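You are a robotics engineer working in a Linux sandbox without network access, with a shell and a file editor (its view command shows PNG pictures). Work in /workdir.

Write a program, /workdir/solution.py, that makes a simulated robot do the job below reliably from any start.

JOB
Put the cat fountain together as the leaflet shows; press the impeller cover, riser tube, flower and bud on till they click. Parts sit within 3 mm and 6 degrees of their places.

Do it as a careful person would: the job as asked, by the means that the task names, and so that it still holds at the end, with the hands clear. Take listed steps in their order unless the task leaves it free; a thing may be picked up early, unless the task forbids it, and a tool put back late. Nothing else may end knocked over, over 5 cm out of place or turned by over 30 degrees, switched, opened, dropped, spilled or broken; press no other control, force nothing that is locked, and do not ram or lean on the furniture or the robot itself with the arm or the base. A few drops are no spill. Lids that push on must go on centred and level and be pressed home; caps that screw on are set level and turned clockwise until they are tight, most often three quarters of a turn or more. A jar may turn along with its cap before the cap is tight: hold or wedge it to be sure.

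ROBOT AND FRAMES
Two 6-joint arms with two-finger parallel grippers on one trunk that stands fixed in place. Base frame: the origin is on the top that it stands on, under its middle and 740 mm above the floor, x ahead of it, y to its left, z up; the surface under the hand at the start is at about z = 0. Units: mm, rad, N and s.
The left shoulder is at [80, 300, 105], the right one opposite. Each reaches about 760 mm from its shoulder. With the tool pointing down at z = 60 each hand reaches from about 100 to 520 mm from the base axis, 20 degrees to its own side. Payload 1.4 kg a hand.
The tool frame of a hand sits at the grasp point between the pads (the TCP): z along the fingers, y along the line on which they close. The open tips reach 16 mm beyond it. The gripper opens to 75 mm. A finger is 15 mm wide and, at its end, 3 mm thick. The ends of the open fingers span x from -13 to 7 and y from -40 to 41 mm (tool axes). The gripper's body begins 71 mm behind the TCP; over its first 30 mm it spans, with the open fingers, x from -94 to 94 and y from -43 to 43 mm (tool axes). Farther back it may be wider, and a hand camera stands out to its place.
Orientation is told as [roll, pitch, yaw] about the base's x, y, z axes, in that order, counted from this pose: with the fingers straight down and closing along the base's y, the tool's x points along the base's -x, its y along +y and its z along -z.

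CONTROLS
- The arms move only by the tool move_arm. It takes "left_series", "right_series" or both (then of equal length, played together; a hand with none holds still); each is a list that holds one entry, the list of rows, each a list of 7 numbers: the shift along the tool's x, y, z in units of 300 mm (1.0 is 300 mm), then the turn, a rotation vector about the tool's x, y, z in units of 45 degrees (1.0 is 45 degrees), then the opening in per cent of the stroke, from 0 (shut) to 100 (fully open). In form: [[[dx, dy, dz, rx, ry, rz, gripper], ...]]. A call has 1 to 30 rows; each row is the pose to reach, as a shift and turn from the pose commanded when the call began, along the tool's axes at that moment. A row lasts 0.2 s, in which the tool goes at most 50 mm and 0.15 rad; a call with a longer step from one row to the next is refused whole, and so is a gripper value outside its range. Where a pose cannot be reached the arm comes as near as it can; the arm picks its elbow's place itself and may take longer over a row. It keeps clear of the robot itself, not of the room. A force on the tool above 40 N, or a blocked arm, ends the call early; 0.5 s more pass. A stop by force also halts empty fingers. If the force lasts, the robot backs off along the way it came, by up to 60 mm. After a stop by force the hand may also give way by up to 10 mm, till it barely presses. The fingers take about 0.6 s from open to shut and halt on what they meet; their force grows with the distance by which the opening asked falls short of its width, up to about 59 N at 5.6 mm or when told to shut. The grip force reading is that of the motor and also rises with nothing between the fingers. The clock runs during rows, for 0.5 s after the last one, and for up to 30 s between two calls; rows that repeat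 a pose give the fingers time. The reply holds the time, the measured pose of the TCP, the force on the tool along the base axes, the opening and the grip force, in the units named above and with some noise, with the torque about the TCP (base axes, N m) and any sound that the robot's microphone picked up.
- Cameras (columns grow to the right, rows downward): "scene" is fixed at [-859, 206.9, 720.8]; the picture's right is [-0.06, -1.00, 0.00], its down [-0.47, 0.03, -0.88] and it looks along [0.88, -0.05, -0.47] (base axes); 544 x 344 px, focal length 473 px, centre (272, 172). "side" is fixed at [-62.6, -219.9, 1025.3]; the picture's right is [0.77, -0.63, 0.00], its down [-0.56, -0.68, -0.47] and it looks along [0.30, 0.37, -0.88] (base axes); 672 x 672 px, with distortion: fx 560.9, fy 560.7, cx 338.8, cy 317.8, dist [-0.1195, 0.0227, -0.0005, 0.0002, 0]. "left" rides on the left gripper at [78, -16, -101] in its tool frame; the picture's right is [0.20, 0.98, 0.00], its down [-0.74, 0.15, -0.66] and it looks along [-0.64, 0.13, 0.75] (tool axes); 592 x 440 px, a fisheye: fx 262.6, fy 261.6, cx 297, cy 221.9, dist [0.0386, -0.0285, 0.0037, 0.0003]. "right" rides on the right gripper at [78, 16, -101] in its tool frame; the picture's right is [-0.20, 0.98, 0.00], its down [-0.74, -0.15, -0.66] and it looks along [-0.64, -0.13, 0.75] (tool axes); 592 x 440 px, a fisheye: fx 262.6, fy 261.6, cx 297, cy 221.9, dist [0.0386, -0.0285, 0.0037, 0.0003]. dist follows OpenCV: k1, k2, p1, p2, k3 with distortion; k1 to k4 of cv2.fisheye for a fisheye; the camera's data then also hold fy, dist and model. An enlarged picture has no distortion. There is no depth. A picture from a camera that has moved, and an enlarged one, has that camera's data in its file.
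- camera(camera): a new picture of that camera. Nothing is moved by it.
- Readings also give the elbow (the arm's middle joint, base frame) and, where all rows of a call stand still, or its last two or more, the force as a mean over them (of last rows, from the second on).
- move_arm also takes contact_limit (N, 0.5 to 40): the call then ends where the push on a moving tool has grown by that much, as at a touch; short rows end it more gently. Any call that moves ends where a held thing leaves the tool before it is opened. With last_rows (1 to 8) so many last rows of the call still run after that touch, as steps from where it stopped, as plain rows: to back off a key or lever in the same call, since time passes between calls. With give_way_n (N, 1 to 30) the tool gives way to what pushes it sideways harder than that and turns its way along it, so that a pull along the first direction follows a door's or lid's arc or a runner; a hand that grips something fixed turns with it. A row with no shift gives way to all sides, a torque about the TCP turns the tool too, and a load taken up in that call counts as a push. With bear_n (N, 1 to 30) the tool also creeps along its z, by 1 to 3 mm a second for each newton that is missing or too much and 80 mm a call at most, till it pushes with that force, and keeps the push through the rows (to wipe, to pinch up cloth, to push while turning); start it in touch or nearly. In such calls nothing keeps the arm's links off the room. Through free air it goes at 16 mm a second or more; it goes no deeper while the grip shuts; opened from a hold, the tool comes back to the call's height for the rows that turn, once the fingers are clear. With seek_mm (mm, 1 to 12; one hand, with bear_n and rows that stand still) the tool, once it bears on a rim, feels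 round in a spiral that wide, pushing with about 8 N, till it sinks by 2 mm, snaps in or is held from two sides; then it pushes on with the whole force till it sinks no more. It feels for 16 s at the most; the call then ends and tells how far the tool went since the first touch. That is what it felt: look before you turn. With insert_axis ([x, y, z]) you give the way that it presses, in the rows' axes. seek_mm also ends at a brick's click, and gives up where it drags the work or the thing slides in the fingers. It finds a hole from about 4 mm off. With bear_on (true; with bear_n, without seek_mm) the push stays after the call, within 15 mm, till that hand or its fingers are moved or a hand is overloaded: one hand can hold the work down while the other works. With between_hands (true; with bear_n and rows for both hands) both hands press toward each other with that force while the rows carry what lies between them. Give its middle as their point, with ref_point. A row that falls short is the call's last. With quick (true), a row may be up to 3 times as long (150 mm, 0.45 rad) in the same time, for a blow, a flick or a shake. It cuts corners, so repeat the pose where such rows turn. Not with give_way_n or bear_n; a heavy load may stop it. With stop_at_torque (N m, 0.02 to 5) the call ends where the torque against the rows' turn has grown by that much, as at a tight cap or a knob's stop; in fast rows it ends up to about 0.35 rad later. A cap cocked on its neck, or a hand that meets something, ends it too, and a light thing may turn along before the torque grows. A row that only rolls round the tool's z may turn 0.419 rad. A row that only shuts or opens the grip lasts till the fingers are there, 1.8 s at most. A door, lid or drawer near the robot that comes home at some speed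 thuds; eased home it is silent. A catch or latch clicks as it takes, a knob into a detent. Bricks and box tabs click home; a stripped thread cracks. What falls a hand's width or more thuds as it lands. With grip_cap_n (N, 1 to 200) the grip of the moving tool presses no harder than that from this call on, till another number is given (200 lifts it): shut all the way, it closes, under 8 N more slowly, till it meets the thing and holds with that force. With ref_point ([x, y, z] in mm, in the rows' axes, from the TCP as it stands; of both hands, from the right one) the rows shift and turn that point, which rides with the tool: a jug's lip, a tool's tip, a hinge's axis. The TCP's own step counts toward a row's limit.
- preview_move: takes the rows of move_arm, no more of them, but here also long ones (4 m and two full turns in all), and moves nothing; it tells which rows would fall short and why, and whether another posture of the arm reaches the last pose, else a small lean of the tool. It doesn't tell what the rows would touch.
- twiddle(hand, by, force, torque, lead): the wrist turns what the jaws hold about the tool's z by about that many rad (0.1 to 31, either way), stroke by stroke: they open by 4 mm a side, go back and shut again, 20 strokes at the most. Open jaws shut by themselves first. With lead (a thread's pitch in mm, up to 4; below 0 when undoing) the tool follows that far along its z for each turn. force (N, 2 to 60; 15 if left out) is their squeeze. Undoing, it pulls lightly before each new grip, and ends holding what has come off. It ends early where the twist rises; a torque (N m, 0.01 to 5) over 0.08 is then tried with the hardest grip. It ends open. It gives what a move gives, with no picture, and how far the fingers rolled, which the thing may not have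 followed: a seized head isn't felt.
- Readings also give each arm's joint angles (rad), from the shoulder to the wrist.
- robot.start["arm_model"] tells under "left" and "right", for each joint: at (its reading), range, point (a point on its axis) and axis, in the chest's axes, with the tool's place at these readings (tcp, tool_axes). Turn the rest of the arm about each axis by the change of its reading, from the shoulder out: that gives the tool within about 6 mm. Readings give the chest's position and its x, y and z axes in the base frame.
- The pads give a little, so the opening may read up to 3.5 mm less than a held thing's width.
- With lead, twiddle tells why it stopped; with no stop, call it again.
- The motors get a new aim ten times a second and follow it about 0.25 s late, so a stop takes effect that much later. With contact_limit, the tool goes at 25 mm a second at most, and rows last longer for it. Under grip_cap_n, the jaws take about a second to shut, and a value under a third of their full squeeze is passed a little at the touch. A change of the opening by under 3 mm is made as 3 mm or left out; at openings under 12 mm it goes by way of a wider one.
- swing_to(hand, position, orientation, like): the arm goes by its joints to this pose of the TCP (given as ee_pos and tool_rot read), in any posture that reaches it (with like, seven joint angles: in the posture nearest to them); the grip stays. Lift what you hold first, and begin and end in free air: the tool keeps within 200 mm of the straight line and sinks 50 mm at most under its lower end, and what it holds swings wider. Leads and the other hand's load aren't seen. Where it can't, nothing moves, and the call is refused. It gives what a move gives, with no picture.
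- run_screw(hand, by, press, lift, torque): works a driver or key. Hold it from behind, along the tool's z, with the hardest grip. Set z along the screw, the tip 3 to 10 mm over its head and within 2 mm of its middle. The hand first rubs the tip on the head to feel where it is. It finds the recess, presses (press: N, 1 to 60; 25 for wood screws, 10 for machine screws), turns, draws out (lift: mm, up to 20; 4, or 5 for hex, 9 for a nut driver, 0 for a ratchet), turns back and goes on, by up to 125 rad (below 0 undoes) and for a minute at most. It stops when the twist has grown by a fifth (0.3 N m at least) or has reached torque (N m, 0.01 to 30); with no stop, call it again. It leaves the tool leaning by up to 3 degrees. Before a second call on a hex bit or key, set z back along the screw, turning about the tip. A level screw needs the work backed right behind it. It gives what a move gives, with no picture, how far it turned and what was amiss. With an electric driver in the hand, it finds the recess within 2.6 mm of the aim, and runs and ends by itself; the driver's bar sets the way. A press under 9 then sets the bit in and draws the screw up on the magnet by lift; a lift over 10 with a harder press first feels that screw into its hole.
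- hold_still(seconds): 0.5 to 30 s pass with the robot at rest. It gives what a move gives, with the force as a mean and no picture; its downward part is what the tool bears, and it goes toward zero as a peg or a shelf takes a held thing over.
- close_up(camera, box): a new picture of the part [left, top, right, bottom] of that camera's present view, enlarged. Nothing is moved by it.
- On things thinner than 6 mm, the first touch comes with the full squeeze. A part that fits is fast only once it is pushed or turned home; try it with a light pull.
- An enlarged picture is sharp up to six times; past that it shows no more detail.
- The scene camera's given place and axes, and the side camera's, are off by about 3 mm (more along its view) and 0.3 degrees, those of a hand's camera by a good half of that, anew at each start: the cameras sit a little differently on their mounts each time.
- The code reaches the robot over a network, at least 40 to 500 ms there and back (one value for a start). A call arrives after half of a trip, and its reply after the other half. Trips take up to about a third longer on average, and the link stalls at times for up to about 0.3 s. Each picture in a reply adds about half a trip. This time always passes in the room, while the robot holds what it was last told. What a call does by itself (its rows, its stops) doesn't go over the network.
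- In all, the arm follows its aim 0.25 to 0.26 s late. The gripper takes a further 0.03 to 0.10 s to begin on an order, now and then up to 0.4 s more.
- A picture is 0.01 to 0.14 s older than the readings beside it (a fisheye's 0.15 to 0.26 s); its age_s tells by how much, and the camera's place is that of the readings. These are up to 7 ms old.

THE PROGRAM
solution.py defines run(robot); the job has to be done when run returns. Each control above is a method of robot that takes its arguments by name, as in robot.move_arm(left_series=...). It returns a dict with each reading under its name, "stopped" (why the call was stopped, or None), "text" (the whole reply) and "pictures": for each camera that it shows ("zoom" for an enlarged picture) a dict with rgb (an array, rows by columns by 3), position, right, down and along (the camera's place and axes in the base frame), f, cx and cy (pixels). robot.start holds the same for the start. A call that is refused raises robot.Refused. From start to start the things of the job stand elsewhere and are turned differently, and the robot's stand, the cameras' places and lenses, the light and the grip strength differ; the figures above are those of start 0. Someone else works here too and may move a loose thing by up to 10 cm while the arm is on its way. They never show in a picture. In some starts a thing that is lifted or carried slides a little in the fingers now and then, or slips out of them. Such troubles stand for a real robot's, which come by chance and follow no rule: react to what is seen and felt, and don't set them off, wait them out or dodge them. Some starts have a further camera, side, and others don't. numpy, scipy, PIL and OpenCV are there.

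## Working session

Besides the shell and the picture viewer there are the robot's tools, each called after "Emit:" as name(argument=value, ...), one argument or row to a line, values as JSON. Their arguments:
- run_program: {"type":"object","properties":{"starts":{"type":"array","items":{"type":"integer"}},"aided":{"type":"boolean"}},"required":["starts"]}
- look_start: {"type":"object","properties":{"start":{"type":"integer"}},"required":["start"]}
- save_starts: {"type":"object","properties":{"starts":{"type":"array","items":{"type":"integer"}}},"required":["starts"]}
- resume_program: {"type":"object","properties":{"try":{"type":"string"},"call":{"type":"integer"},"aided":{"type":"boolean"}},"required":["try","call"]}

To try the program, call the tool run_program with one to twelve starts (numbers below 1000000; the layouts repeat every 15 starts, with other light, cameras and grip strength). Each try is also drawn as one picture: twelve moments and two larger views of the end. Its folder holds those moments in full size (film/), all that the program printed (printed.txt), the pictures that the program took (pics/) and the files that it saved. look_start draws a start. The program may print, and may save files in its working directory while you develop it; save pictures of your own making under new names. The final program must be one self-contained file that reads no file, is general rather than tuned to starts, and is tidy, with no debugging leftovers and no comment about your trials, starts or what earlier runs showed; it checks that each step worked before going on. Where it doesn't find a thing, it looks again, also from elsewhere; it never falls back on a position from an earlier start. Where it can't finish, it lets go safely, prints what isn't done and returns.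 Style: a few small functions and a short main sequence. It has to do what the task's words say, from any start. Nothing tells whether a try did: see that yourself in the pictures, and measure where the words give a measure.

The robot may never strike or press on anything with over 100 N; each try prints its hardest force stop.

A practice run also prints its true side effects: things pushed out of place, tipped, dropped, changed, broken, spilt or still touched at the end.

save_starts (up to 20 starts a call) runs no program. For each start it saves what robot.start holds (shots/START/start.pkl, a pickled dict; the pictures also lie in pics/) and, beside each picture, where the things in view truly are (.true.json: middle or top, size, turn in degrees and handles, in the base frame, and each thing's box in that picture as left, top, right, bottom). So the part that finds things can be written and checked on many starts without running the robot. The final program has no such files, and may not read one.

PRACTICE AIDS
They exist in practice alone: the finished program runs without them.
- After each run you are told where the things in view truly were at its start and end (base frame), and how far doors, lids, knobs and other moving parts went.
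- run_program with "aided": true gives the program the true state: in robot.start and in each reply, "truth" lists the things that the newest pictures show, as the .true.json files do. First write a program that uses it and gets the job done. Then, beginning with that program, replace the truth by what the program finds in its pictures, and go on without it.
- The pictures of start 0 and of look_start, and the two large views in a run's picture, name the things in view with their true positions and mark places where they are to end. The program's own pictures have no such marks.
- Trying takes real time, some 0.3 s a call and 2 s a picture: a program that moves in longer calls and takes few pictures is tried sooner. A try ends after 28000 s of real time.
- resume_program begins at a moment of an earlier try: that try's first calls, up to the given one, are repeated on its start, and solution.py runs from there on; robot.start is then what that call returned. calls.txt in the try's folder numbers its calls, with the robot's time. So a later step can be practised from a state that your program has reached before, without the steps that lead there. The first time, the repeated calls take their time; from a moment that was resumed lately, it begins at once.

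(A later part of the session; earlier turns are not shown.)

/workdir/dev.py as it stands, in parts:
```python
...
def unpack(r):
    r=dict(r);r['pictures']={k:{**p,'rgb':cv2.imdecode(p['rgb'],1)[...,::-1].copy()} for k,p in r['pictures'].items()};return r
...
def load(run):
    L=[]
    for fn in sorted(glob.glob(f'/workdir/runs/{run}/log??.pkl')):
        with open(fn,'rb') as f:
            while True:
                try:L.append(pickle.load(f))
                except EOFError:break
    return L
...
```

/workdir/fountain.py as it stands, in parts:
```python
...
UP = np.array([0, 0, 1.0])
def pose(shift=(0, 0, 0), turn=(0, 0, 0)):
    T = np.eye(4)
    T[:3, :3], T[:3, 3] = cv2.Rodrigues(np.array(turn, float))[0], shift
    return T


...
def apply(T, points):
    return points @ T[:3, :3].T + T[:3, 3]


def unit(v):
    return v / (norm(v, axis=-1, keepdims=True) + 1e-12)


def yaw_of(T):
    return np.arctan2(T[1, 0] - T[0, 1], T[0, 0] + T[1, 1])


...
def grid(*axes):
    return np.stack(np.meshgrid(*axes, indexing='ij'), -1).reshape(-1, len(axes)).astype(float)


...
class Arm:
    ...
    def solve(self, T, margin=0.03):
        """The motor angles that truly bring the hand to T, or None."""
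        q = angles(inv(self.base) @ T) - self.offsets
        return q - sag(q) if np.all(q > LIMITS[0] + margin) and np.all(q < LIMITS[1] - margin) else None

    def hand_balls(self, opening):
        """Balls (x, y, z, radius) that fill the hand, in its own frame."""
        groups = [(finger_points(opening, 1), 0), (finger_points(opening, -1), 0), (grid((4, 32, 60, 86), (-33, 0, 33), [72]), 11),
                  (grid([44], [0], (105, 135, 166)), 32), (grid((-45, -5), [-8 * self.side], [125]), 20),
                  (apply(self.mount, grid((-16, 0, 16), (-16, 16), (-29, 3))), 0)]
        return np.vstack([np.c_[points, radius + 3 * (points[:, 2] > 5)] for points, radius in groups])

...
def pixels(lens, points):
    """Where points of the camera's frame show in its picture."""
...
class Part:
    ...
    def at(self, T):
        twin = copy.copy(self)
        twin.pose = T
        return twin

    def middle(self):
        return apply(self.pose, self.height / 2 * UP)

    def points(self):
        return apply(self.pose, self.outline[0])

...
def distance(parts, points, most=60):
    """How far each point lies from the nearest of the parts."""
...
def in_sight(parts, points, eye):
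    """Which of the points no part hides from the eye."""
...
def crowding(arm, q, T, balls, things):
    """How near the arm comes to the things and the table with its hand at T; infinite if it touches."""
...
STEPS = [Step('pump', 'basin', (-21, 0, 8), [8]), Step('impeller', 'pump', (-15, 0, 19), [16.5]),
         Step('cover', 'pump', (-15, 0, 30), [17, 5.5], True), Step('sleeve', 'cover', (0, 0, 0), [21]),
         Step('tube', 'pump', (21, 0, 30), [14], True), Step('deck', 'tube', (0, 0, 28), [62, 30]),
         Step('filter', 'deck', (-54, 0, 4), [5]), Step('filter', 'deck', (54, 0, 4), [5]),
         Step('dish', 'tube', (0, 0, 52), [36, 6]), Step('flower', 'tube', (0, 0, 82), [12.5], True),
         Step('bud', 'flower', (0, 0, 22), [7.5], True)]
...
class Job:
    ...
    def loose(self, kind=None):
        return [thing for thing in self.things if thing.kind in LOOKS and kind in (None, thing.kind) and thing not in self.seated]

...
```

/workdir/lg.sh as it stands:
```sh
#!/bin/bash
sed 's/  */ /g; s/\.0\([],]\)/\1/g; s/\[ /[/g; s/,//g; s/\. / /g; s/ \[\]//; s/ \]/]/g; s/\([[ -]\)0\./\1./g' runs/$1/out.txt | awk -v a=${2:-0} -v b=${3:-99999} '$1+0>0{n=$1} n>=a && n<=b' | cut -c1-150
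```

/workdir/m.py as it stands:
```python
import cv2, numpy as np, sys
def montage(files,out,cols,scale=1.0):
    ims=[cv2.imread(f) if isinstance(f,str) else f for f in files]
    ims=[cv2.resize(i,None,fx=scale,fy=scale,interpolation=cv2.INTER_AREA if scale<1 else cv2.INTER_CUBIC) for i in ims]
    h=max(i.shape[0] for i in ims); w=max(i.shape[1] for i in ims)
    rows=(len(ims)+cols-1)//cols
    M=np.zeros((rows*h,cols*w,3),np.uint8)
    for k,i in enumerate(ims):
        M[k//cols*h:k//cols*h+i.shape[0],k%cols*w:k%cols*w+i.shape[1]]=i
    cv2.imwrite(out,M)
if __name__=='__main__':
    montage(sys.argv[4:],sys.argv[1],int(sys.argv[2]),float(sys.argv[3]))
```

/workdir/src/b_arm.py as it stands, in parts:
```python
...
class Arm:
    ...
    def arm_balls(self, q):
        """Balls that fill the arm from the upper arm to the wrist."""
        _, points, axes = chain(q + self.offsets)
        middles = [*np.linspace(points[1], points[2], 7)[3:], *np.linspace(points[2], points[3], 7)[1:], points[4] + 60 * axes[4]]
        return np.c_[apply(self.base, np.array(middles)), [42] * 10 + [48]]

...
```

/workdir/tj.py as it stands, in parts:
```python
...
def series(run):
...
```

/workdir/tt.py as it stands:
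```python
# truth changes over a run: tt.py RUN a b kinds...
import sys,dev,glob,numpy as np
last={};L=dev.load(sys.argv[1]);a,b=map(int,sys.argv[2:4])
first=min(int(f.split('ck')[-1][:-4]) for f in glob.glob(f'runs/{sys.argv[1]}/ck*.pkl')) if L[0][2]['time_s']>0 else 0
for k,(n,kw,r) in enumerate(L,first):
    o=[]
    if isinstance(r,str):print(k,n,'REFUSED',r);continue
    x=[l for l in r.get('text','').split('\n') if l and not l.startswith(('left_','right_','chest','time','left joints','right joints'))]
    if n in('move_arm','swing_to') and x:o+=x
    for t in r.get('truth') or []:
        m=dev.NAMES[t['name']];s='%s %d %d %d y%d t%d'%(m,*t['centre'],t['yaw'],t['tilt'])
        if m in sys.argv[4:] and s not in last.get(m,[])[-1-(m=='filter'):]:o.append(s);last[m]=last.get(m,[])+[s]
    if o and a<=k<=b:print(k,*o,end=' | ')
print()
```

```bash
cd /workdir && ./lg.sh 034_start69 391 400; python tj.py 034_start69 393 400; ./lg.sh 034_start72 489 506;  python tj.py 034_start72 500 506; ./lg.sh 034_start70 68 80; python tj.py 034_start70 72 80
```

```text
391 off [-.8 -.4 -.9 -.1 .1 -.1]
391 == filter right 18.0 False
396 fit filter .76 moved [-.9 -1.8 -.8 -0 0 .2] err [-2.2 -2.4 1.1] true [14 -165 8] 0
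398 fit filter .74 moved [-.2 0 .1 -0 .1 .1] err [-2.4 -2.4 1.3] true [14 -165 8] 0
Setback: the right hand is held up by something
393 move_ 6 dq [ 52.1  41.4  33.5  24.5  25.5 160.6] aim-q [10.  9. 10. 13. 10.  1.] tau/K [ 4.  5. 10. 24. 40.  6.]
394 camer 0 dq [ 1.6 -1.5  2.3 -0.3 -0.2 -2.5]
395 move_ 12 dq [  29.3  -74.9  470.3 -362.    -5.5  -28.4] aim-q [ -4.  17.  52. -86.  -5.  -1.] tau/K [  2.   9.  28.  18.  39. -11.]
396 close 0 dq [ 1.8 -0.7  0.9 -1.   0.4 -2. ]
397 move_ 10 dq [-2.   1.  -0.7 -0.1 -0.4  2.2] aim-q [  -0.   44.  178. -231.   13.   -7.] tau/K [  3.   8.  22. -18.  36. -13.]
398 close 0 dq [ 1.7 -0.6  0.6 -0.2  0.4 -1.9]
399 move_ 2 dq [  -3.1    0.9 -153.9  115.7   -5.     6. ] aim-q [  -3.    0.  150. -116.    4.   -1.] tau/K [  5.  -3. -11. -39.  50. -20.]
400 swing 0 dq [ 0.7  1.7 -0.9  1.2  0.5 -2.2] aim-q [-1. -2.  1. -1. -0.  2.] tau/K [ 3.  3.  4.  4. 16.  2.]
489 off [-0 .1 .5 .1 -.3 2.4]
489 == bud right 20.0 False
494 fit bud .84 moved [-1.6 2.7 3.5 .1 0 -0] err [-1.4 1.3 3] true [138 -364 9] 0
496 fit bud .86 moved [.2 .1 .7 .1 0 -0] err [-1.2 1.4 3.7] true [138 -364 9] 0
Setback: the right hand is held up by something
500 swing 0 dq [ 0.6 -2.7  2.2  4.4  0.2 -0.3] aim-q [-1.  3. -2. -4. -0.  0.] tau/K [ -3.  -1.  -9. -38. -12.   2.]
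501 move_ 9 dq [-606.6  310.8 -368.5   -9.3    9.    33.6] aim-q [ -1.   7. -10. -10.   5.  -5.] tau/K [  -1.  -13.  -30. -155.   -1.    1.]
502 camer 0 dq [ 1.3  1.1 -1.4  1.1 -0.6 -0.5]
503 move_ 10 dq [  595.   -373.    490.1  -158.6    99.9 -1116.3] aim-q [ 10. -14.  17. -13.   8. -13.] tau/K [ 6.  7. 21. 84. 18. 10.]
504 camer 0 dq [-0.3  1.  -0.9  1.5  0.2  0.7]
505 move_ 13 dq [-431.5  133.  -547.   193.2   67.5 -803. ] aim-q [ -4.   9. -19.  17.  10. -12.] tau/K [  -9.  -11.  -23. -120.   -1.  -36.]
506 camer 0 dq [-0.2  3.8 -5.7  5.5 -0.1  0.3]
68 fit flower .62 moved [3.6 4 2.1 -.2 -.3 .7] err [2.6 .4 .4] true [666 430 15] 0
68 == pump left 32.0 [312 300.]
73 fit pump .76 moved [-4.6 -.6 3.1 -.1 -.1 -.3] err [1.6 -.8 -1.7] true [587 516 22] 0
75 fit pump .66 moved [-.5 .2 -1.5 -.1 .1 -0] err [1 -.8 -3.2] true [587 516 22] 0
Setback: the left hand is held up by something
72 move_ 9 dq [  -0.2   10.5  234.1 -220.2    0.8    0.1] aim-q [  -5.   62. -160.  126.   14.   -1.] tau/K [  1.  15.  35. 228.   1.   2.]
73 close 0 dq [-0.9 -3.4  4.6 -2.5 -0.1 -0.6]
74 move_ 9 dq [  -2.2   27.1  147.1 -149.     2.1    0.4] aim-q [  -6.   71. -109.   99.   20.   -5.] tau/K [ -3.  10.   0. -39.  -1.   0.]
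75 close 0 dq [-0.4 -2.7  4.2 -4.  -0.6 -1.3]
76 move_ 1 dq [  3.8 -14.9  55.7 -63.9  -1.6   0.7] aim-q [ -4.  20. -68.  73.   4.  -0.] tau/K [  3.  23.  40. 215.  -9.   5.]
77 move_ 2 dq [ -0.6 -11.3  31.8 -33.8  -1.1   0.5] aim-q [ -3.  54. -80.  79.   5.  -1.] tau/K [  7.  46.  47. 183.   0.   6.]
78 move_ 2 dq [  0.5  -6.2  14.1 -15.5   0.8  -0.1] aim-q [ -3.  49. -62.  61.   4.  -1.] tau/K [  3.  53.  50. 181. -15.   2.]
79 move_ 2 dq [ -0.   -5.3  14.6 -16.5   0.3   0.3] aim-q [ -3.  48. -63.  62.   4.  -1.] tau/K [ -0.  50.  46. 165. -20.   9.]
80 move_ 2 dq [-0.5 -0.   0.9 -0.9  0.3  0.3] aim-q [ -3.  42. -49.  46.   4.  -1.] tau/K [  5.  45.  36. 111.  -8.   5.]
```

```bash
cd /workdir && python tt.py 034_start69 392 400; python tt.py 034_start72 490 500; python tt.py 034_start70 70 100 pump;  python tt.py 034_start74 70 100 pump; ./lg.sh 034_start74 69 100; python tj.py 034_start72 493 498; python - <<'EOF'
import tj,numpy as np
np.set_printoptions(precision=2,suppress=True)
for run,ks in (('034_start69',(395,397,399)),('034_start72',(493,495,497)),('034_start70',(70,72,74)),('034_start74',(71,73,75))):
    for k,n,a,rows,dq,e,tau,r in tj.series(run):
        if k in ks: print(run,k,a.q,r.get(a.name+'_ee_pos'))
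EOF
```

```text
395 right hand out of reach, approached as far as the arm can: row 9 (row 9: the arm would meet the robot's body; short by 9.0 mm and 0.0 rad) | 397 right hand out of reach, approached as far as the arm can: row 1 (row 1: the arm would meet the robot's body; short by 13.0 mm and 0.017 rad) | 
495 right hand out of reach, approached as far as the arm can: row 2 (row 2: the arm would meet the robot's body; short by 6.0 mm and 0.0 rad) | 499 right hand out of reach, approached as far as the arm can: row 2 (row 2: joint 4 at its end (1 is at the shoulder); short by 5.0 mm and 0.0 rad) | 

77 pump 614 251 22 y50 t0 | 78 pump 620 251 22 y49 t0 | 79 pump 626 251 22 y49 t0 | 80 pump 634 251 22 y49 t0 | 
69 fit flower .59 moved [-4 1.6 2.3 .1 -.6 -3.9] err [2.6 .6 2] true [653 457 15] 0
69 == pump left 32.0 [264 324.]
73 fit pump .73 moved [.9 .7 -.4 -.1 .1 .2] err [.6 .8 .2] true [608 254 22] 0
75 fit pump .71 moved [-.6 .2 -.9 -.1 .3 0] err [0 .5 -.7] true [608 254 22] 0
Setback: the left hand is held up by something
493 move_ 12 dq [ 178.4  355.2  217.5 -279.6 -160.6 -207.2] aim-q [  2.  18.  14. -21.  -9.  -5.] tau/K [ -1.   1.   3. -31. -28.   2.]
494 close 0 dq [ 0.3 -1.1  0.1  0.8 -2.2  0.1]
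495 move_ 8 dq [-2.4  1.4  0.2 -2.2  2.6  0.1] aim-q [   9.   70.  105. -161.  -15.  -23.] tau/K [ -1.   1.   4.  -9. -32.   5.]
496 close 0 dq [ 0.3 -1.2  0.1  1.5 -2.  -0.3]
497 move_ 1 dq [ -4.5 -28.9 -93.6  98.4   4.1   0.2] aim-q [  5.  31.  90. -96.  -1.  -0.] tau/K [ -3.  -2.  -3.  40. -32.  17.]
498 swing 0 dq [-2.3  0.4 -0.2 -0.2 -0.9  0.8] aim-q [ 2. -0.  0.  0.  1. -1.] tau/K [ 1. -2. -2.  3. 11. -3.]
034_start69 395 [ 1.95 -0.64  0.88 -0.43 -0.25 -0.84] [19.4, -172.7, 73.1]
034_start69 397 [ 1.95 -0.64  0.88 -0.43 -0.25 -0.84] [19.4, -172.6, 73.0]
034_start69 399 [ 1.95 -0.64  0.72 -0.32 -0.25 -0.84] [18.1, -166.4, 112.3]
034_start72 493 [-1.18 -0.2   0.82 -0.34  0.14 -0.37] [132.8, -374.4, 54.7]
034_start72 495 [-1.18 -0.2   0.82 -0.34  0.14 -0.37] [132.7, -374.6, 54.5]
034_start72 497 [-1.18 -0.23  0.72 -0.24  0.14 -0.37] [135.5, -381.4, 80.1]
034_start70 70 [ 0.4   0.75 -0.76 -0.68 -0.03 -0.07] [579.4, 518.9, 146.8]
034_start70 72 [ 0.4   0.76 -0.52 -0.9  -0.03 -0.07] [583.4, 520.5, 81.3]
034_start70 74 [ 0.4   0.78 -0.37 -1.06 -0.03 -0.07] [579.7, 517.4, 30.0]
034_start74 71 [-0.    0.75 -0.75 -0.61 -0.32 -0.61] None
034_start74 73 [-0.    0.8  -0.68 -0.67 -0.31 -0.61] None
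034_start74 75 [ 0.    0.82 -0.54 -0.82 -0.32 -0.6 ] None
```

```bash
cd /workdir && for r in runs/034*; do echo -n "${r#*start}: "; python tt.py $(basename $r) 0 2000 | sed 's/ hand out of reach, approached as far as the arm can//g; s/[0-9]* heard: snap | //g; s/(1 is at the shoulder)//g' | cut -c1-700; done; python tj.py 034_start70 50 70 | grep move
```

```text
68: 376 stopped in row 5 (left hand): the held thing left the tool; the commanded pose is now the measured one | 
69: 395 right: row 9 (row 9: the arm would meet the robot's body; short by 9.0 mm and 0.0 rad) | 397 right: row 1 (row 1: the arm would meet the robot's body; short by 13.0 mm and 0.017 rad) | 401 right: row 4 (row 4: joint 4 at its end ; short by 13.0 mm and 0.0 rad) | 448 right: row 9 (row 9: the arm would meet the robot's body; short by 17.0 mm and 0.017 rad) | 450 right: row 5 (row 5: the arm would meet the robot's body; short by 5.0 mm and 0.0 rad) | 454 right: row 4 (row 4: joint 4 at its end ; short by 5.0 mm and 0.0 rad) | 501 right: row 9 (row 9: the arm would meet the robot's body; short by 12.0 mm and 0.0 rad) | 503 right: row 3 (row 3: the arm would meet the robot's body; short by 6.
70: 66 left: row 1 (row 1: the arm can't take that pose from this posture; short by 0.0 mm and 0.052 rad) | 
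71: 
72: 495 right: row 2 (row 2: the arm would meet the robot's body; short by 6.0 mm and 0.0 rad) | 499 right: row 2 (row 2: joint 4 at its end ; short by 5.0 mm and 0.0 rad) | 543 right: row 18 (row 18: the arm would meet the robot's body; short by 13.0 mm and 0.052 rad) | 599 right: row 5 (row 5: the arm would meet the robot's body; short by 5.0 mm and 0.0 rad) | 603 right: row 5 (row 5: joint 4 at its end ; short by 8.0 mm and 0.0 rad) | 647 right: row 18 (row 18: the arm would meet the robot's body; short by 10.0 mm and 0.052 rad) | 
73: 370 the left upper arm leant on something, up to 76 N hardest press of base, trunk or arm so far: 75 N stops so far: 1 stopped in row 30 (left hand): the arm was blocked (upper arm on something outside); the commanded pose is now the measured one | 371 hardest press of base, trunk or arm so far: 75 N stops so far: 1 | 372 hardest press of base, trunk or arm so far: 75 N stops so far: 1 | 373 hardest press of base, trunk or arm so far: 75 N stops so far: 1 | 374 hardest press of base, trunk or arm so far: 75 N stops so far: 1 | 376 hardest press of base, trunk or arm so far: 75 N stops so far: 1 | 378 hardest press of base, trunk or arm so far: 75 N stops so far: 1 | 380 hardest press of base
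74: 67 left: row 1 (row 1: the arm can't take that pose from this posture; short by 0.0 mm and 0.052 rad) | 
75: 
76: 
78: 
82: 
83: 
50 move_ 2 dq [ -0.   -2.1   4.4 -15.   -0.5  -3.6] aim-q [ -3.  23. -24. -17.  11. -13.] tau/K [ -13.  -11.  -27. -203.  -58.  -42.]
52 move_ 14 dq [   2.7   64.5  415.7 -481.5   -0.2    2.3] aim-q [  1.  26.   9. -20.  -1.  -3.] tau/K [ 0. 26. 18. 60. -7. 17.]
54 move_ 17 dq [   2.3  143.7 -213.5   65.5   -0.5    2. ] aim-q [  3.  30. -27.  23.  -6.  -5.] tau/K [  -4.  -11.  -36. -180.  -85.  -41.]
55 move_ 1 dq [-0.2 -0.2 -6.3  4.3  0.8  0.3] aim-q [ 1. -2.  1. -7.  0. -3.] tau/K [ -4.  -5. -15. -75. -38. -15.]
56 move_ 2 dq [ 0.1  2.6 -0.8  0.7  5.7 -1.1] aim-q [ 1.  1.  2. -8.  3. -1.] tau/K [ 7. 10. 17. 81. 40. 15.]
57 move_ 2 dq [ 0.1  1.9  6.3 -8.  -2.  -0.4] aim-q [ 1. -1. -5.  0.  5. -1.] tau/K [ 12.  11.  25. 117.  66.  24.]
59 move_ 7 dq [  1.9  39.6 -89.   47.   -7.7   0.3] aim-q [  6.  35. -38.  29. -11.  -8.] tau/K [ -12.   -5.  -29. -164. -101.  -41.]
60 move_ 1 dq [-0.2  1.4 -2.7  2.   1.1  0.7] aim-q [ 1. -3. -3. -4. -0. -3.] tau/K [ -1.  -5.  -4. -13.  -5.  -2.]
61 move_ 2 dq [ -1.3   3.9   0.8 -13.3  11.9   1.3] aim-q [ 2. -1. -4.  0. -3. -4.] tau/K [  -5.  -13.  -21. -104.  -44.  -21.]
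62 move_ 13 dq [   0.6  140.7 -289.6  144.6  -15.6   -2.9] aim-q [  7.  39. -28.  29. -11.  -9.] tau/K [  -1.    0.  -17. -141.  -76.  -38.]
63 move_ 2 dq [  0.9  12.1 -35.5   4.   -2.2  -3. ] aim-q [ 6. 27.  8. 25. -8. -6.] tau/K [ -2.  13.  -4. -74. -66. -20.]
64 move_ 30 dq [ -14.4 -559.4 1088.2 -523.    18.2    2.6] aim-q [ -5. -27.  13.   7.  10.  12.] tau/K [ 1. -9. 19. 55. 50. 21.]
65 move_ 17 dq [  -7.4 -142.6  291.5 -156.1    5.6    5.2] aim-q [-3. 29. 20.  2.  3.  6.] tau/K [ 5. 35. 24. 94.  3. 25.]
66 move_ 2 dq [ 2.  -2.6  0.6 -0.5 -2.1 -1.7] aim-q [-5. 32. 20.  3.  5.  8.] tau/K [-0.  3.  2.  8. -0.  1.]
67 move_ 22 dq [ -14.5  -82.4  248.3 -184.6   10.7    2.6] aim-q [ -6. -49. -30. 111.  14.  17.] tau/K [ -3. -23.   6. -35.  41.   1.]
69 move_ 30 dq [ 269.8 -163.8 -981.4 1598.4 -122.3 1228.2] aim-q [  -3.  150. -261.  190.    1.   34.] tau/K [  -0.  -20.  -44. -284.   -8.   -9.]
70 move_ 7 dq [  38.2  339.4 -324.3    0.1  -21.3  233.8] aim-q [  -1.  228. -437.  273.    4.   12.] tau/K [   6.  -30.  -50. -347.    4.    1.]
```

```bash
cd /workdir && python - <<'EOF'
import tj,numpy as np,fountain as F,harness as H
np.set_printoptions(precision=2,suppress=True)
H.S['r']=None
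job=H.U(open('runs/034_start73/ck369.pkl','rb')).load()[0]
for k,n,a,rows,dq,e,tau,r in tj.series('034_start73'):
    if k in (370,416,462,508):
        B=job.arms[0].arm_balls(a.q);print(k,a.q,r.get(a.name+'_ee_pos'),r['left_elbow'],r['time_s'])
        for t in job.things:
            d=F.distance([t],B[:,:3],200)-B[:,3]
            if d.min()<60:print('  ',t.kind,d.argmin(),d.min().round())
print([(t.kind,t.middle(),t.pose[:3,:3]) for t in job.things if t.kind=='leaflet'])
EOF
ls runs/034_start73 runs/034_start73/film | grep -v jpg | tr '\n' ' '
```

```text
370 [-0.42  0.86 -1.   -0.88 -0.11 -0.05] [633.5, 27.6, 208.8] [261.0, 211.0, 277.9] 678.5
   foot 0 33.0
   tube 0 40.0
416 [-0.41  0.88 -1.05 -0.87 -0.11 -0.07] [640.7, 30.9, 213.2] [264.9, 210.9, 273.1] 780.5
   foot 0 34.0
   basin 0 58.0
   tube 0 37.0
462 [-0.41  0.87 -1.03 -0.85 -0.11 -0.07] [635.4, 34.9, 212.7] [263.1, 212.0, 276.1] 884.7
   foot 0 33.0
   basin 0 60.0
   tube 0 39.0
508 [-0.41  0.88 -1.02 -0.89 -0.1  -0.07] [642.7, 31.7, 203.0] [264.9, 211.0, 273.0] 989.1
   foot 0 34.0
   basin 0 58.0
   tube 0 37.0
[('leaflet', array([612.98, 354.92,   2.76]), array([[ 1.  ,  0.  ,  0.09],
       [ 0.09,  0.  , -1.  ],
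       [-0.  ,  1.  ,  0.  ]]))]
runs/034_start73: calls.txt ck048.pkl ck103.pkl ck137.pkl ck181.pkl ck216.pkl ck251.pkl ck315.pkl ck369.pkl ck370.pkl ck415.pkl ck416.pkl ck461.pkl ck462.pkl ck507.pkl film film.png fits.pkl log00.pkl log01.pkl log02.pkl out.txt pics printed.txt solution.py  runs/034_start73/film: 00_0s.png 01_30s.png 02_71s.png 03_124s.png 04_183s.png 05_233s.png 06_324s.png 07_404s.png 08_556s.png 09_685s.png 10_933s.png 11_989s.png 
```

View /workdir/runs/034_start73/film.png

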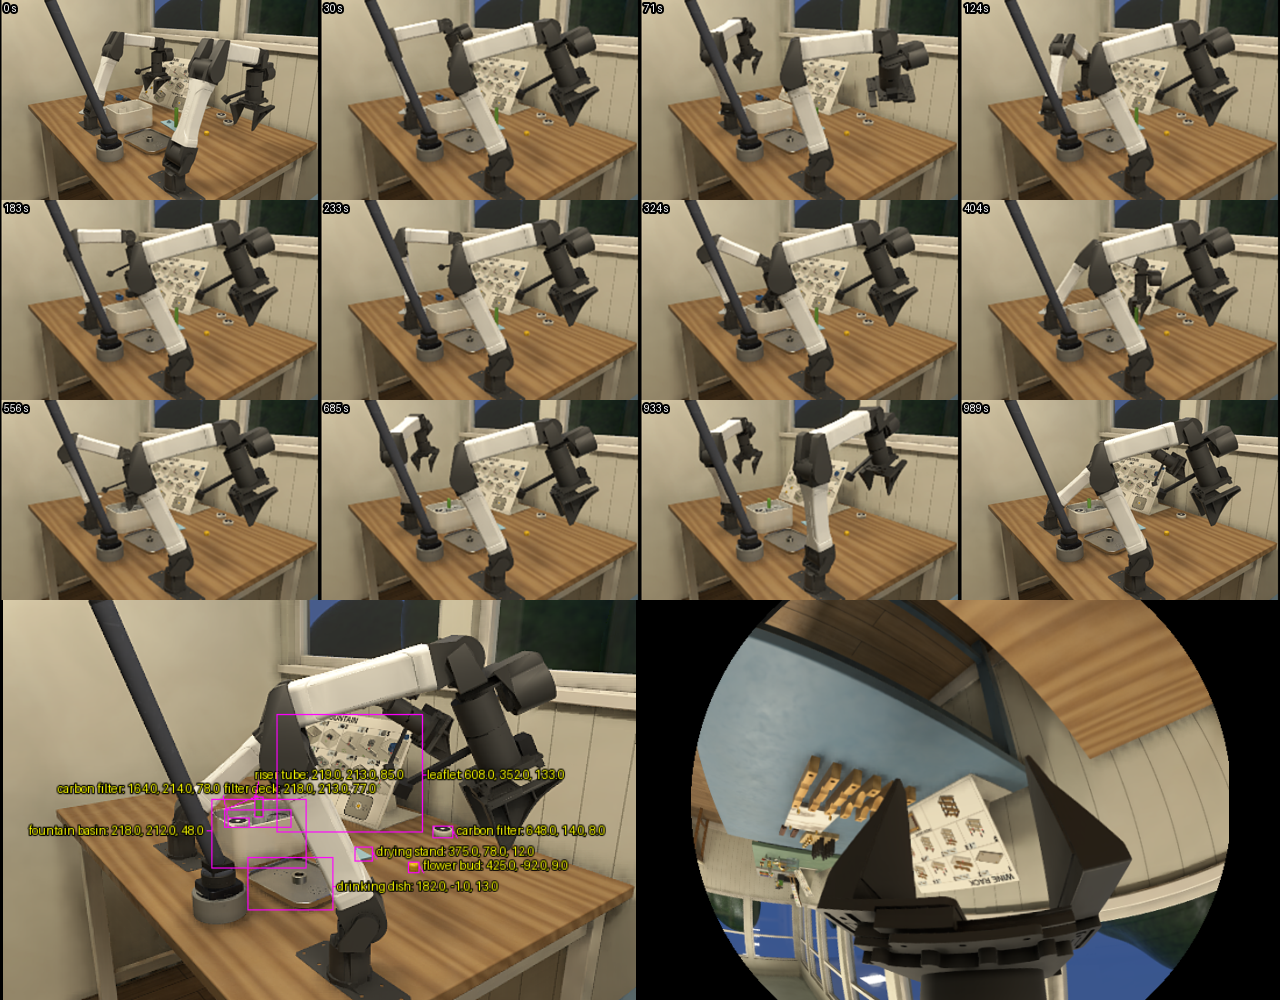

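```bash
cd /workdir && ./lg.sh 034_start71 409 470 | grep -v "dip\|held" | uniq | awk '!s[$1]++'; ./lg.sh 034_start71 1295 1316 | awk '!s[$1]++'; echo; ./lg.sh 034_start76 246 340| awk '!s[$1 $3]++'; echo;  ./lg.sh 034_start69 265 284| awk '!s[$1 $3]++'
```

```text
409 off [-.3 -.2 -1.1 0 .3 -0]
416 fit dish .81 moved [.3 -1.1 -3 -.2 .1 .2] err [1.1 -.6 -1] true [259 -157 13] 0
418 fit dish .82 moved [-0 -.3 .2 -.3 .2 -0] err [1.4 -.6 -.8] true [259 -157 13] 0
425 at [-1 -.4 -.6]
426 gripped 30.1
432 fit dish .8 moved [.3 -.1 -.5 -.2 -.2 0] err [-.5 -1 1.1] true [272 188 166] 1
433 fit basin .7 moved [-.1 2.1 -2.5 .6 .4 1.3] err [3.4 -3.1 17.2] true [272 82 48] 0
434 fit tube .84 moved [-.6 1.5 -.1 -.4 .1 0] err [1.1 -3.3 -.9] true [273 82 85] 0
439 fit dish .8 moved [.1 .2 .1 0 -0 -.1] err [-.6 -1.4 .6] true [274 82 141] 2
450 sink [.4 .3 -1.8] [3.6 -4.4 5.3] 
452 fit dish .51 moved [1.4 -.2 .2 .3 -2.9 -4] err [-.7 -.5 -.1] true [274 81 136] 4
461 fit dish .82 moved [-0 0 -.3 1 -.3 0] err [.1 -1.7 -0] true [274 82 136] 3
469 fit dish .83 moved [0 .1 -.1 0 -0 .1] err [-1.1 -2.1 -.1] true [275 82 136] 2
1295 == dish left 10.0 False
1300 fit dish .78 moved [-.5 -.7 1.1 -.1 -.1 0] err [.3 .5 .6] true [312 324 13] 0
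1302 fit dish .78 moved [.3 -0 -.1 -.1 -.2 0] err [.4 .2 .5] true [312 324 13] 0
1307 at [.7 .1 .4]
1308 gripped 30.1
1314 fit dish .77 moved [-.4 .1 .4 .1 .3 -.1] err [.4 -2.6 .2] true [274 83 171] 0
1315 fit basin 0 moved [0 0 0 0 0 .] err [3.1 -2.8 17.4] true [272 82 48] 0
1316 fit tube 0 moved [-0 0 0 0 0 .] err [1.7 -1.7 -.7] true [272 82 85] 0
Setback: the tube is not where it was
END 8

246 off [.3 -.4 -.8 -.1 0 .1]
246 == deck left 32.0 False
250 fit deck .81 moved [-1.1 .9 .9 -0 -0 -.1] err [.1 .5 -.3] true [582 535 11] 0
252 fit deck .75 moved [0 .4 -.1 0 -0 0] err [-.1 .8 -.4] true [582 535 11] 0
254 at [-.1 -.3 -.7]
255 gripped 31.1
261 fit deck .79 moved [-.8 .9 -1.2 -.8 .1 0] err [.2 1.4 .7] true [404 257 167] 1
261 held [-1.3 1.3 -.6 -.7 .1 .5]
262 fit basin .72 moved [-1 -1.1 .6 -.2 .4 -.3] err [1 -.2 17.9] true [314 285 48] 0
263 fit tube 0 moved [-0 0 0 0 0 .] err [1.5 .9 .5] true [313 284 85] 0
Setback: the tube is not where it was
Setback: the basin is not to be seen
END 5

265 off [-.4 -.1 -0 .9 1 -0]
265 == deck left 12.0 False
269 fit deck .83 moved [2.3 -1 .7 -.1 -.1 -.2] err [-1.2 2.2 2.5] true [352 360 11] 0
271 fit deck .78 moved [-.4 -.3 -0 -0 0 -0] err [-.8 2.5 2.5] true [352 360 11] 0
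274 at [-1 -.6 -.7]
275 gripped 31.0
280 fit deck .77 moved [.3 -1.5 -1.9 0 .5 .1] err [.8 1.2 2.7] true [334 76 163] 1
280 held [-1 1.5 -1.8 -0 -.5 .1]
281 fit basin .84 moved [1.2 1.2 2.3 .1 -.4 -.4] err [.6 1.4 21.3] true [333 74 48] 0
282 fit tube 0 moved [0 0 0 0 0 .] err [1.9 1.5 3.8] true [331 74 85] 0
Setback: the tube is not where it was
```

```bash
cd /workdir && ./lg.sh 034_start71 440 560 | grep -v held | awk '!s[$1]++' | cut -c1-110 | sed 's/moved \[[^]]*\] //' | head -42; ./lg.sh 034_start71 560 1290 | grep "fit" | awk '!s[$1]++' | sed 's/.*fit \(..\).*err/\1/; s/ true//' | tr '\n' ';'; python m.py v/a.png 3 0.7 runs/034_start71/f434_tube.jpg runs/034_start71/f461_dish.jpg runs/034_start76/f263_tube.jpg
```

```text
448 dip [0 .] 0 [.5 .1 -1.6] 1.44 [-3.8 2.7 -2]
449 dip [0 .] 5 [.4 .1 -2.3] 1.24 [-2.8 3.2 -.9]
450 sink [.4 .3 -1.8] [3.6 -4.4 5.3] 
451 dip [0 .] 9 [.8 0 -1.8] 2.35 [-3.8 4.6 -.1]
452 fit dish .51 err [-.7 -.5 -.1] true [274 81 136] 4
458 dip [0 .] 0 [.8 .4 -1] 1.88 [-2.3 2.8 -.4]
459 dip [0 .] 5 [.8 .6 -1.1] 1.77 [-4.7 5.4 -2.2]
460 dip [0 .] 9 [.7 -.1 -1.3] 1.76 [-3 3 -.7]
461 fit dish .82 err [.1 -1.7 -0] true [274 82 136] 3
466 dip [.1 -1.2] 0 [.8 -.2 -1.5] 1.88 [-3.3 4.3 -1.1]
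467 dip [.1 -1.2] 5 [.8 -.1 -1.5] 1.83 [-3 3.2 .7]
468 dip [.1 -1.2] 9 [.5 -.2 -1.5] 1.83 [-2.6 2.6 -.1]
469 fit dish .83 err [-1.1 -2.1 -.1] true [275 82 136] 2
474 dip [.9 1.2] 0 [2.1 2.1 1.5] 1.86 [-4.1 5 -.6]
475 dip [.9 1.2] 5 [1.8 2.1 1.3] 1.66 [-2.9 4.8 -.9]
476 dip [.9 1.2] 9 [1.7 1.6 1.5] 1.59 [-3.3 4.9 -1]
477 fit dish .82 err [-.3 -1.1 -0] true [275 83 139] 1
483 dip [-1.7 -.3] 0 [-2.1 -.7 -2.6] 1.67 [-1.8 2.4 -2.4]
484 sink [.4 1.2 -11.1] [4.7 -4.8 1.8] 
486 fit dish .84 err [-.3 -1.7 .3] true [273 81 109] 1
494 dip [0 .] 0 [-.5 0 .5] 1.85 [-3.5 3.7 -.4]
495 dip [0 .] 5 [-.2 -.1 .4] 1.92 [-3.3 3.1 .4]
496 dip [0 .] 9 [-1.7 -.9 -.3] 1.66 [-2.6 1.7 1.2]
497 fit dish .83 err [.2 -1.5 .2] true [272 80 107] 2
505 dip [0 .] 0 [-0 .5 .4] 1.34 [-2.8 3.8 .5]
506 dip [0 .] 5 [.1 .3 .4] 1.46 [-3.5 4.2 .7]
507 dip [0 .] 9 [-1.6 -.6 -.5] 1.24 [-1.6 2.1 1.2]
508 sink [-1.8 -.5 -1] [3 -4.6 5.6] 
509 fit dish .83 err [.2 -1.3 .5] true [272 80 106] 2
536 dip [.1 -1.2] 0 [-.3 -0 .4] 1.71 [-5.1 4.2 0]
537 dip [.1 -1.2] 5 [-.3 -.7 .2] 1.79 [-1.8 1.5 .6]
538 dip [.1 -1.2] 9 [-1.8 -.5 -.6] 1.4 [-2.4 3.6 -.1]
539 sink [-2.1 .5 -.8] [3.4 -2.8 5.7] 
540 fit dish .82 err [.1 -1.2 .2] true [272 80 106] 2
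559 dip [.9 1.2] 0 [1 2 1.3] 1.87 [-3.7 3.7 2.3]
560 dip [.9 1.2] 5 [.8 2.2 1.4] 1.83 [-3.6 2.6 1]
di [-.1 -1.4 .3] [273 82 108] 1;di [-.7 -1.7 .2] [273 79 107] 2;di [-.3 -1.2 .5] [275 80 108] 1;di [.6 -1.3 .1] [272 82 108] 0;di [0 -1.5 -.4] [273 79 108] 2;di [.1 -1 -.3] [274 82 109] 1;di [0 -1.1 -.1] [272 82 108] 3;di [.2 -1.8 -0] [274 80 108] 2;di [-.1 -1.2 -.3] [274 82 107] 2;di [-.2 -1.6 .3] [273 79 107] 2;di [.4 -0 .8] [312 326 43] 3;di [-.1 -.1 .7] [313 325 13] 0;di [.3 .2 .9] [313 325 13] 0;di [0 -1.3 .3] [244 -23 164] 1;ba [5.4 -2.3 15.8] [272 82 48] 0;tu [1.3 -.6 -1.2] [273 81 85] 0;di [-0 -1.8 .8] [274 82 140] 0;di [.4 -1.4 -1.3] [275 81 136] 0;di [-.4 -1.7 -.1] [275 82 139] 1;di [-1.1 -2.2 0] [274 81 136] 1;di [-.2 -1.5 -.3] [275 83 139] 1;di [-.8 -1.7 .1] [274 82 110] 1;di [-.3 -1.8 -.3] [274 83 109] 0;di [-.7 -1.4 -.3] [274 83 109] 0;di [-.3 -1.8 -.2] [274 83 109] 0;di [-0 -1.4 -.3] [274 83 109] 0;di [-1.3 -2.1 .5] [274 85 108] 0;di [.1 -.9 -.3] [274 82 109] 0;di [-.8 -1.5 .4] [274 85 108] 0;di [-.7 -1.5 -.3] [274 82 109] 0;di [.1 -.8 -.3] [275 81 109] 0;di [.1 -1.3 -.4] [273 83 109] 0;di [.2 -1.1 -.4] [274 81 109] 0;di [.4 -1.2 -.6] [274 82 109] 0;di [-0 -1.8 -.3] [273 82 109] 0;di [.1 .2 1.1] [311 325 43] 3;di [.4 -.2 .8] [311 324 13] 0;di [.6 -.4 .9] [311 324 13] 0;di [.2 -1.4 .7] [259 -7 164] 0;ba [4.9 -2.9 15.8] [272 82 48] 0;tu [.6 -.7 -.7] [273 81 85] 0;di [-.6 -.7 .8] [274 81 141] 0;di [-.3 -1.4 .4] [273 82 110] 0;di [-.4 -1.2 -.2] [274 82 109] 0;di [.2 -1.1 -.3] [274 82 109] 0;di [.1 -1.3 -0] [274 82 109] 0;di [.1 -1 -.1] [274 83 109] 0;di [-.3 -.9 -0] [273 83 109] 0;di [.1 -.6 .1] [275 81 109] 0;di [.3 -1.2 .3] [273 84 108] 0;di [.8 -1.1 -.3] [272 79 109] 1;di [-.2 -.9 -.4] [276 83 109] 0;di [-.8 -1.1 .4] [274 84 108] 0;di [-.3 -1.4 -.2] [276 81 109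] 0;di [.3 -1.2 .3] [274 85 108] 0;di [.3 -.3 -.2] [272 81 109] 1;di [.1 -.3 1.6] [311 324 42] 3;
```

View /workdir/v/a.png

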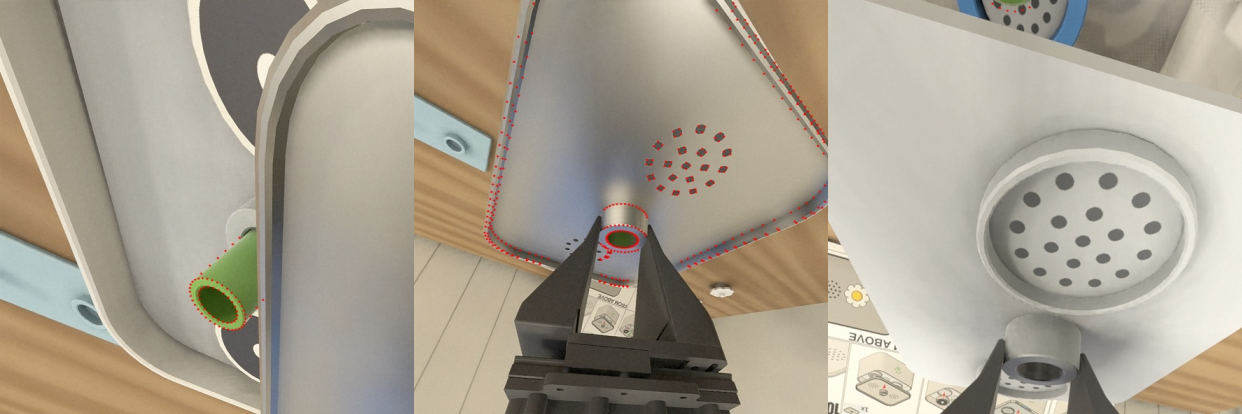

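```bash
cd /workdir && cat > ye.py <<'EOF'
import sys,glob,pickle,numpy as np,fountain as F
def fits(run):
    with open(run+'/fits.pkl','rb') as f:
        while True:
            try: yield pickle.load(f)
            except EOFError: return
if __name__=='__main__':
  for run in sorted(glob.glob(f'runs/{sys.argv[1]}*')):
    o=[];last=None
    for d in fits(run):
        if d['kind'] in('basin','deck','dish') and d['truth'] and d['n']!=last and d['n']<800 and (d['kind']=='basin' or d['held'] and o and o[-1][0]!='d'):
            last=d['n'];e=(np.degrees(F.yaw_of(d['pose']))-d['truth']['yaw']+90)%180-90
            o.append('%s%.1f'%({'basin':'','deck':'de','dish':'di'}[d['kind']],e))
    print(run[-2:],*o)
EOF
python ye.py 034;python ye.py 031
```

```text
68 -0.4 -0.4 -0.4 -0.3 -0.3
69 0.3 0.3 0.5 0.4 0.4 0.6 de-0.4 0.3 de-0.4 0.4 de-0.4 0.2
70 0.0 0.0 0.1 -0.1 0.1 0.0 de0.1 0.3 de-0.7 0.3 0.5 di-0.4 0.3 di-0.7 0.2 0.0
71 0.1 -0.2 -0.2 0.0 -0.2 -0.3 de-0.1 -0.4 de0.2 1.0 1.3 di-0.1 2.6 di-0.2 3.4 di0.2
72 -0.3 -0.3 -0.4 -0.3 -0.3 -0.5 de-0.3 -0.5 de-0.4 -0.4 -0.4 di-0.5 -0.1 di0.1 -0.0
73 -0.1 -0.5 -0.2 0.3 0.1 -0.0 de-0.1 -0.2 de0.1 -0.3
74 0.4 0.4 0.4 0.4 0.4 0.4 de-0.4 0.9 de0.0 0.5 0.5 di0.4 0.2 di-0.5 0.1 0.1
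75 -0.2 -0.2 -0.1 -0.4 -0.4 -0.3 de-0.5 -0.4 de-0.3 -0.6 -0.2 di0.1 0.0 di0.4 0.0 0.1
76 -0.0 -0.2 -0.0 -0.0 -0.1 -0.0 de-0.6 -0.4
78 0.5 0.6 0.7 0.5 0.6 0.4 de0.6 0.3 de0.3 -0.1 -0.0 di0.2 -0.1 di-0.1 -0.2 -0.4
82 -0.2 -0.2 -0.1 -0.1 -0.1 0.0 de0.0 -0.8 de0.0 -0.9 -0.8 di-0.6 -0.4 di-0.5 -0.7 -0.7
83 -0.4 -0.3 -0.4 -0.1
53
55 0.1 0.4 -0.0 0.0 0.3 0.1 0.0 0.1 de-0.7 -0.5 de-0.4 -0.5 -0.3 di-0.0 -0.4 di-0.4 -0.5 -0.5 -0.8
57 -0.3 -0.6 -0.6 -0.2 -0.2 -0.5 de0.3 -0.5 de-0.5 -0.5 -0.8 di0.4 -0.5 di0.2 -0.5 -0.8
62 -0.2 -0.5 -0.1 -0.3 -0.1 -0.1 de-0.0 -0.4 de-0.2 0.1 0.0 di0.1 0.0 di0.3 0.1 0.2
64 0.1 -0.0 0.2 0.2 0.1 0.1 de-0.2 -0.1 de0.2 -0.2 0.2 di0.2 0.2 di0.6 0.2 0.2
65 0.2 0.2 0.1 0.2 -0.2 0.0 de0.1 0.1 de0.4 -0.3 -0.1 di0.1 -0.3 di-0.2 -0.4 -0.2
66 -0.1 -0.4 0.0 -0.0 0.0 -0.1 de0.2 -0.3 de-0.2 -0.4 -0.2 di-1.0 -1.2 di-0.4 -1.2 -1.1
69 0.4 0.3 0.6
```

```bash
cd /workdir && cat > /tmp/lo.py <<'EOF'
import numpy as np,harness as H,ye,collections,dev
from fountain import *
np.set_printoptions(precision=2,suppress=True)
H.S['r']=None
for run,ck,n in(('034_start69',265,280),('034_start76',246,261),('034_start71',1295,1314)):
    job,_,_,st=H.U(open(f'runs/{run}/ck{ck}.pkl','rb')).load();lens=dev.unpack(st)['pictures']['left']
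    d=next(d for d in ye.fits('runs/'+run) if d['n']==n);arm=job.arms[0];part=job.loose(d['kind'])[0];host=next(t for t in job.seated if t.kind=='tube')
    arm.load=part;arm.held=inv(d['hand'])@d['before'];st=STEPS[len(job.seated)]
    goal=pose(apply(host.pose,np.array(st.seat)+st.gates[0]*UP)-d['before'][:3,3])@d['hand']
    balls, others = arm.hand_balls(31), [thing for thing in job.things if thing is not arm.load]
    mouth = apply(host.pose, host.height * UP) + 12 * unit(grid((-1, 0, 1), (-1, 0, 1), [0])) + UP
    print(run,arm.solve(goal),'cam in load',(inv(arm.held)@arm.mount)[:3,3]);C=collections.defaultdict(list)
    for shift in sorted(grid(*[np.arange(-180, 181, 15)] * 2, (18, 28)), key=lambda v: norm(v) - 3 * v[2]):
        T = pose(shift) @ goal;q, load = arm.solve(T), arm.load.at(T @ arm.held)
        s=pixels(lens,apply(inv(T@arm.mount),mouth));fr=np.all((s>10)&(s<np.array([582,430])))
        C['reach' if q is None else 'side' if apply(inv(T), mouth)[:, 0].max() >0 else 'hid' if not in_sight([load], mouth, (T @ arm.mount)[:3, 3]).all() else 'frame' if not fr else 'near' if distance(others, load.points()).min() < 10 else 'crowd' if crowding(arm, q, T, balls, others) >4 else 'ok'].append(shift)
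    print({k:(len(v),v[0]) for k,v in C.items()})
EOF
PYTHONPATH=. python /tmp/lo.py
```

```text
Traceback (most recent call last):
  File "/tmp/lo.py", line 1, in <module>
    import numpy as np,harness as H,ye,collections,dev
  File "/workdir/harness.py", line 2, in <module>
    import sys,os,pickle,time,traceback,cv2,numpy as np,dev,fountain as F
ModuleNotFoundError: No module named 'cv2'
```

```bash
cd /workdir && cp /tmp/lo.py lo.py && python lo.py
```

```text
034_start69 [-0.66  0.38 -0.32 -0.18 -0.04 -0.06] cam in load [100.03  12.68 112.97]
{'reach': (761, array([ 0.,  0., 28.])), 'side': (487, array([-15.,   0.,  28.])), 'hid': (2, array([  0., -15.,  18.]))}
034_start76 [ 0.09 -0.4   0.49 -0.59 -0.34 -0.56] cam in load [-123.95  -16.89   71.71]
{'hid': (183, array([ 0.,  0., 28.])), 'side': (431, array([-15.,  15.,  28.])), 'frame': (330, array([ 90., -30.,  28.])), 'ok': (161, array([75., 75., 28.])), 'reach': (145, array([-120.,   45.,   28.]))}
034_start71 [-0.99  0.03  0.15 -0.19  0.17 -1.85] cam in load [-51.42 -30.62 144.73]
{'side': (68, array([ 0.,  0., 28.])), 'reach': (1156, array([  0., -15.,  28.])), 'hid': (26, array([-15., -15.,  18.]))}
```

```bash
cd /workdir && ./lg.sh 034_start68 181 232 | grep -v held | awk '!s[$1]++' | sed 's/moved \[[^]]*\] //' | tail -n +2 | head -8; ./lg.sh 034_start68 321 430 | awk '!s[$1 $2]++' ; python tt.py 034_start68 335 380 sleeve;  ./lg.sh 034_start83 48 170 | awk '!s[$1]++'| sed 's/moved \[[^]]*\] //'; python tt.py 034_start83 48 170 sleeve;  ./lg.sh 034_start75 48 75 | sed 's/moved \[[^]]*\] //'; python tt.py 034_start75 48 120 flower
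```

```text
185 fit cover .08 err [-86.6 17.1 1.9] true [577 53 11] 0
Setback: the cover is not where it was
230 found cover [579.6 52.5 11.5 .3]
321 == sleeve left 12.0 False
325 fit sleeve .92 moved [.9 1.2 .1 .2 -.3 .1] err [-0 .3 -.2] true [316 374 12] 0
327 fit sleeve .92 moved [-.1 -0 -.1 .1 -.4 .1] err [-.2 .3 -.3] true [316 374 12] 0
333 at [-.8 .5 -.6]
334 gripped 40.9
339 fit sleeve .54 moved [-1.4 -1.4 -1.1 -1.4 1.2 .3] err [-2 -1.3 2.3] true [412 208 110] 1
339 held [-1.4 -0 -.7 -.1 1.9 .4]
340 fit basin .68 moved [1 -.2 -.8 -.3 .5 -0] err [-.9 -.8 -.3] true [385 182 48] 0
341 fit cover .76 moved [.3 .6 .2 -.1 .4 -.1] err [-.5 -1.2 1.5] true [411 206 49] 0
344 fit sleeve .58 moved [-.7 -.7 .6 .8 -.9 .2] err [-2.3 -2.2 2.1] true [411 207 76] 2
344 held [-2 -.4 1.9 0 -.6 .1]
345 fit cover .71 moved [.2 -.7 -.9 .1 -0 -.1] err [-.5 -.5 .6] true [411 206 49] 0
358 over [.2 -.2 2.4] .23
368 fit sleeve .29 moved [-.1 -1.6 -2.5 -.6 -.2 -0] err [-23.8 -29 -11.5] true [434 233 60] 95
370 fit sleeve .37 moved [-.4 -2 -3.2 -.6 .9 -0] err [-23.9 -29.3 -12.2] true [434 233 60] 95
370 off [0 0 0 0 0 1.1]
375 gripped 30.8
Setback: the sleeve slipped out of the fingers
422 check sleeve .39 3
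422 == sleeve left 6.0 False
424 check sleeve .38 1
426 fit sleeve .23 moved [-6.6 8.1 -1.4 -0 -.3 -0] err [-28.4 -18.7 25] true [433 232 60] 97
335 sleeve 316 375 43 y-119 t0 | 336 sleeve 414 208 141 y-95 t0 | 338 sleeve 412 208 110 y-95 t1 | 342 sleeve 411 207 86 y-96 t2 | 343 sleeve 411 207 76 y-96 t2 | 347 sleeve 413 209 71 y-95 t1 | 356 sleeve 414 209 71 y-95 t0 | 360 sleeve 434 233 60 y-42 t95 | 375 sleeve 433 233 60 y-41 t97 | 376 stopped in row 5 (left hand): the held thing left the tool; the commanded pose is now the measured one sleeve 433 232 60 y-40 t97 | 
48 found basin [385.5 182.3 -.3 0 -0 -2.4]
52 fit sleeve .79 err [-.1 -3.2 .4] true [757 545 12] 0
62 entry [-0 .9 -1]
63 fit sleeve .76 err [-0 -3 .3] true [757 545 12] 0
75 entry [-.4 .2 -.1]
87 drag from [-.1 -.1 -.6]
88 pinched .0
90 dragged .0 [2.1 .7 3.8]
93 fit sleeve .09 err [-150.3 23.9 -.3] true [765 537 12] 0
Setback: the sleeve is not where it was
138 found sleeve [769.1 537.9 12.7 .2]
142 fit sleeve .82 err [-.3 -2.6 -1] true [765 537 12] 0
146 entry [.4 -.6 .9]
147 fit sleeve .75 err [-.5 -2.3 .3] true [765 537 12] 0
154 entry [.1 -.5 .1]
158 drag from [.4 -.4 -.7]
159 pinched .0
161 dragged .0 [-1.3 3.2 .7]
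164 fit sleeve .09 err [-124.7 -105.7 -11] true [772 531 23] 90
84 sleeve 756 545 12 y-78 t0 | 88 sleeve 765 537 12 y-84 t0 | 159 sleeve 772 531 23 y-117 t90 | 
48 found basin [324.6 163.4 -.2 -0 -0 1.4]
48 found dish [140 -63.7 14.4 .4]
48 found deck [503.4 331.1 11.6 .2]
48 found tube [273.2 -149.6 53.5 .2]
48 found stand [290 -123.2 12.9 .1]
48 found pump [599.3 182.1 23.8 0]
48 found filter [204.8 -208.2 9.7 .1]
48 found filter [-4.9 -149.4 10.6 .1]
48 found flower [764.6 460.4 14.3 .2]
48 found sleeve [677.7 406.8 13.4 .1]
48 found cover [496.4 84.2 11.3 .3]
48 found bud [217.2 -287.8 11.1 0]
48 found impeller [403.4 12.4 13.3 .2]
48 found leaflet [652.5 -1 2.2 89.8]
48 == drag flower left 56.0 [-117.9 33.4 -0]
52 fit flower .13 err [44.6 102.1 5.1] true [730 373 15] 0
Setback: the flower is not where it was
51 flower 730 373 15 y-177 t0 | 
```

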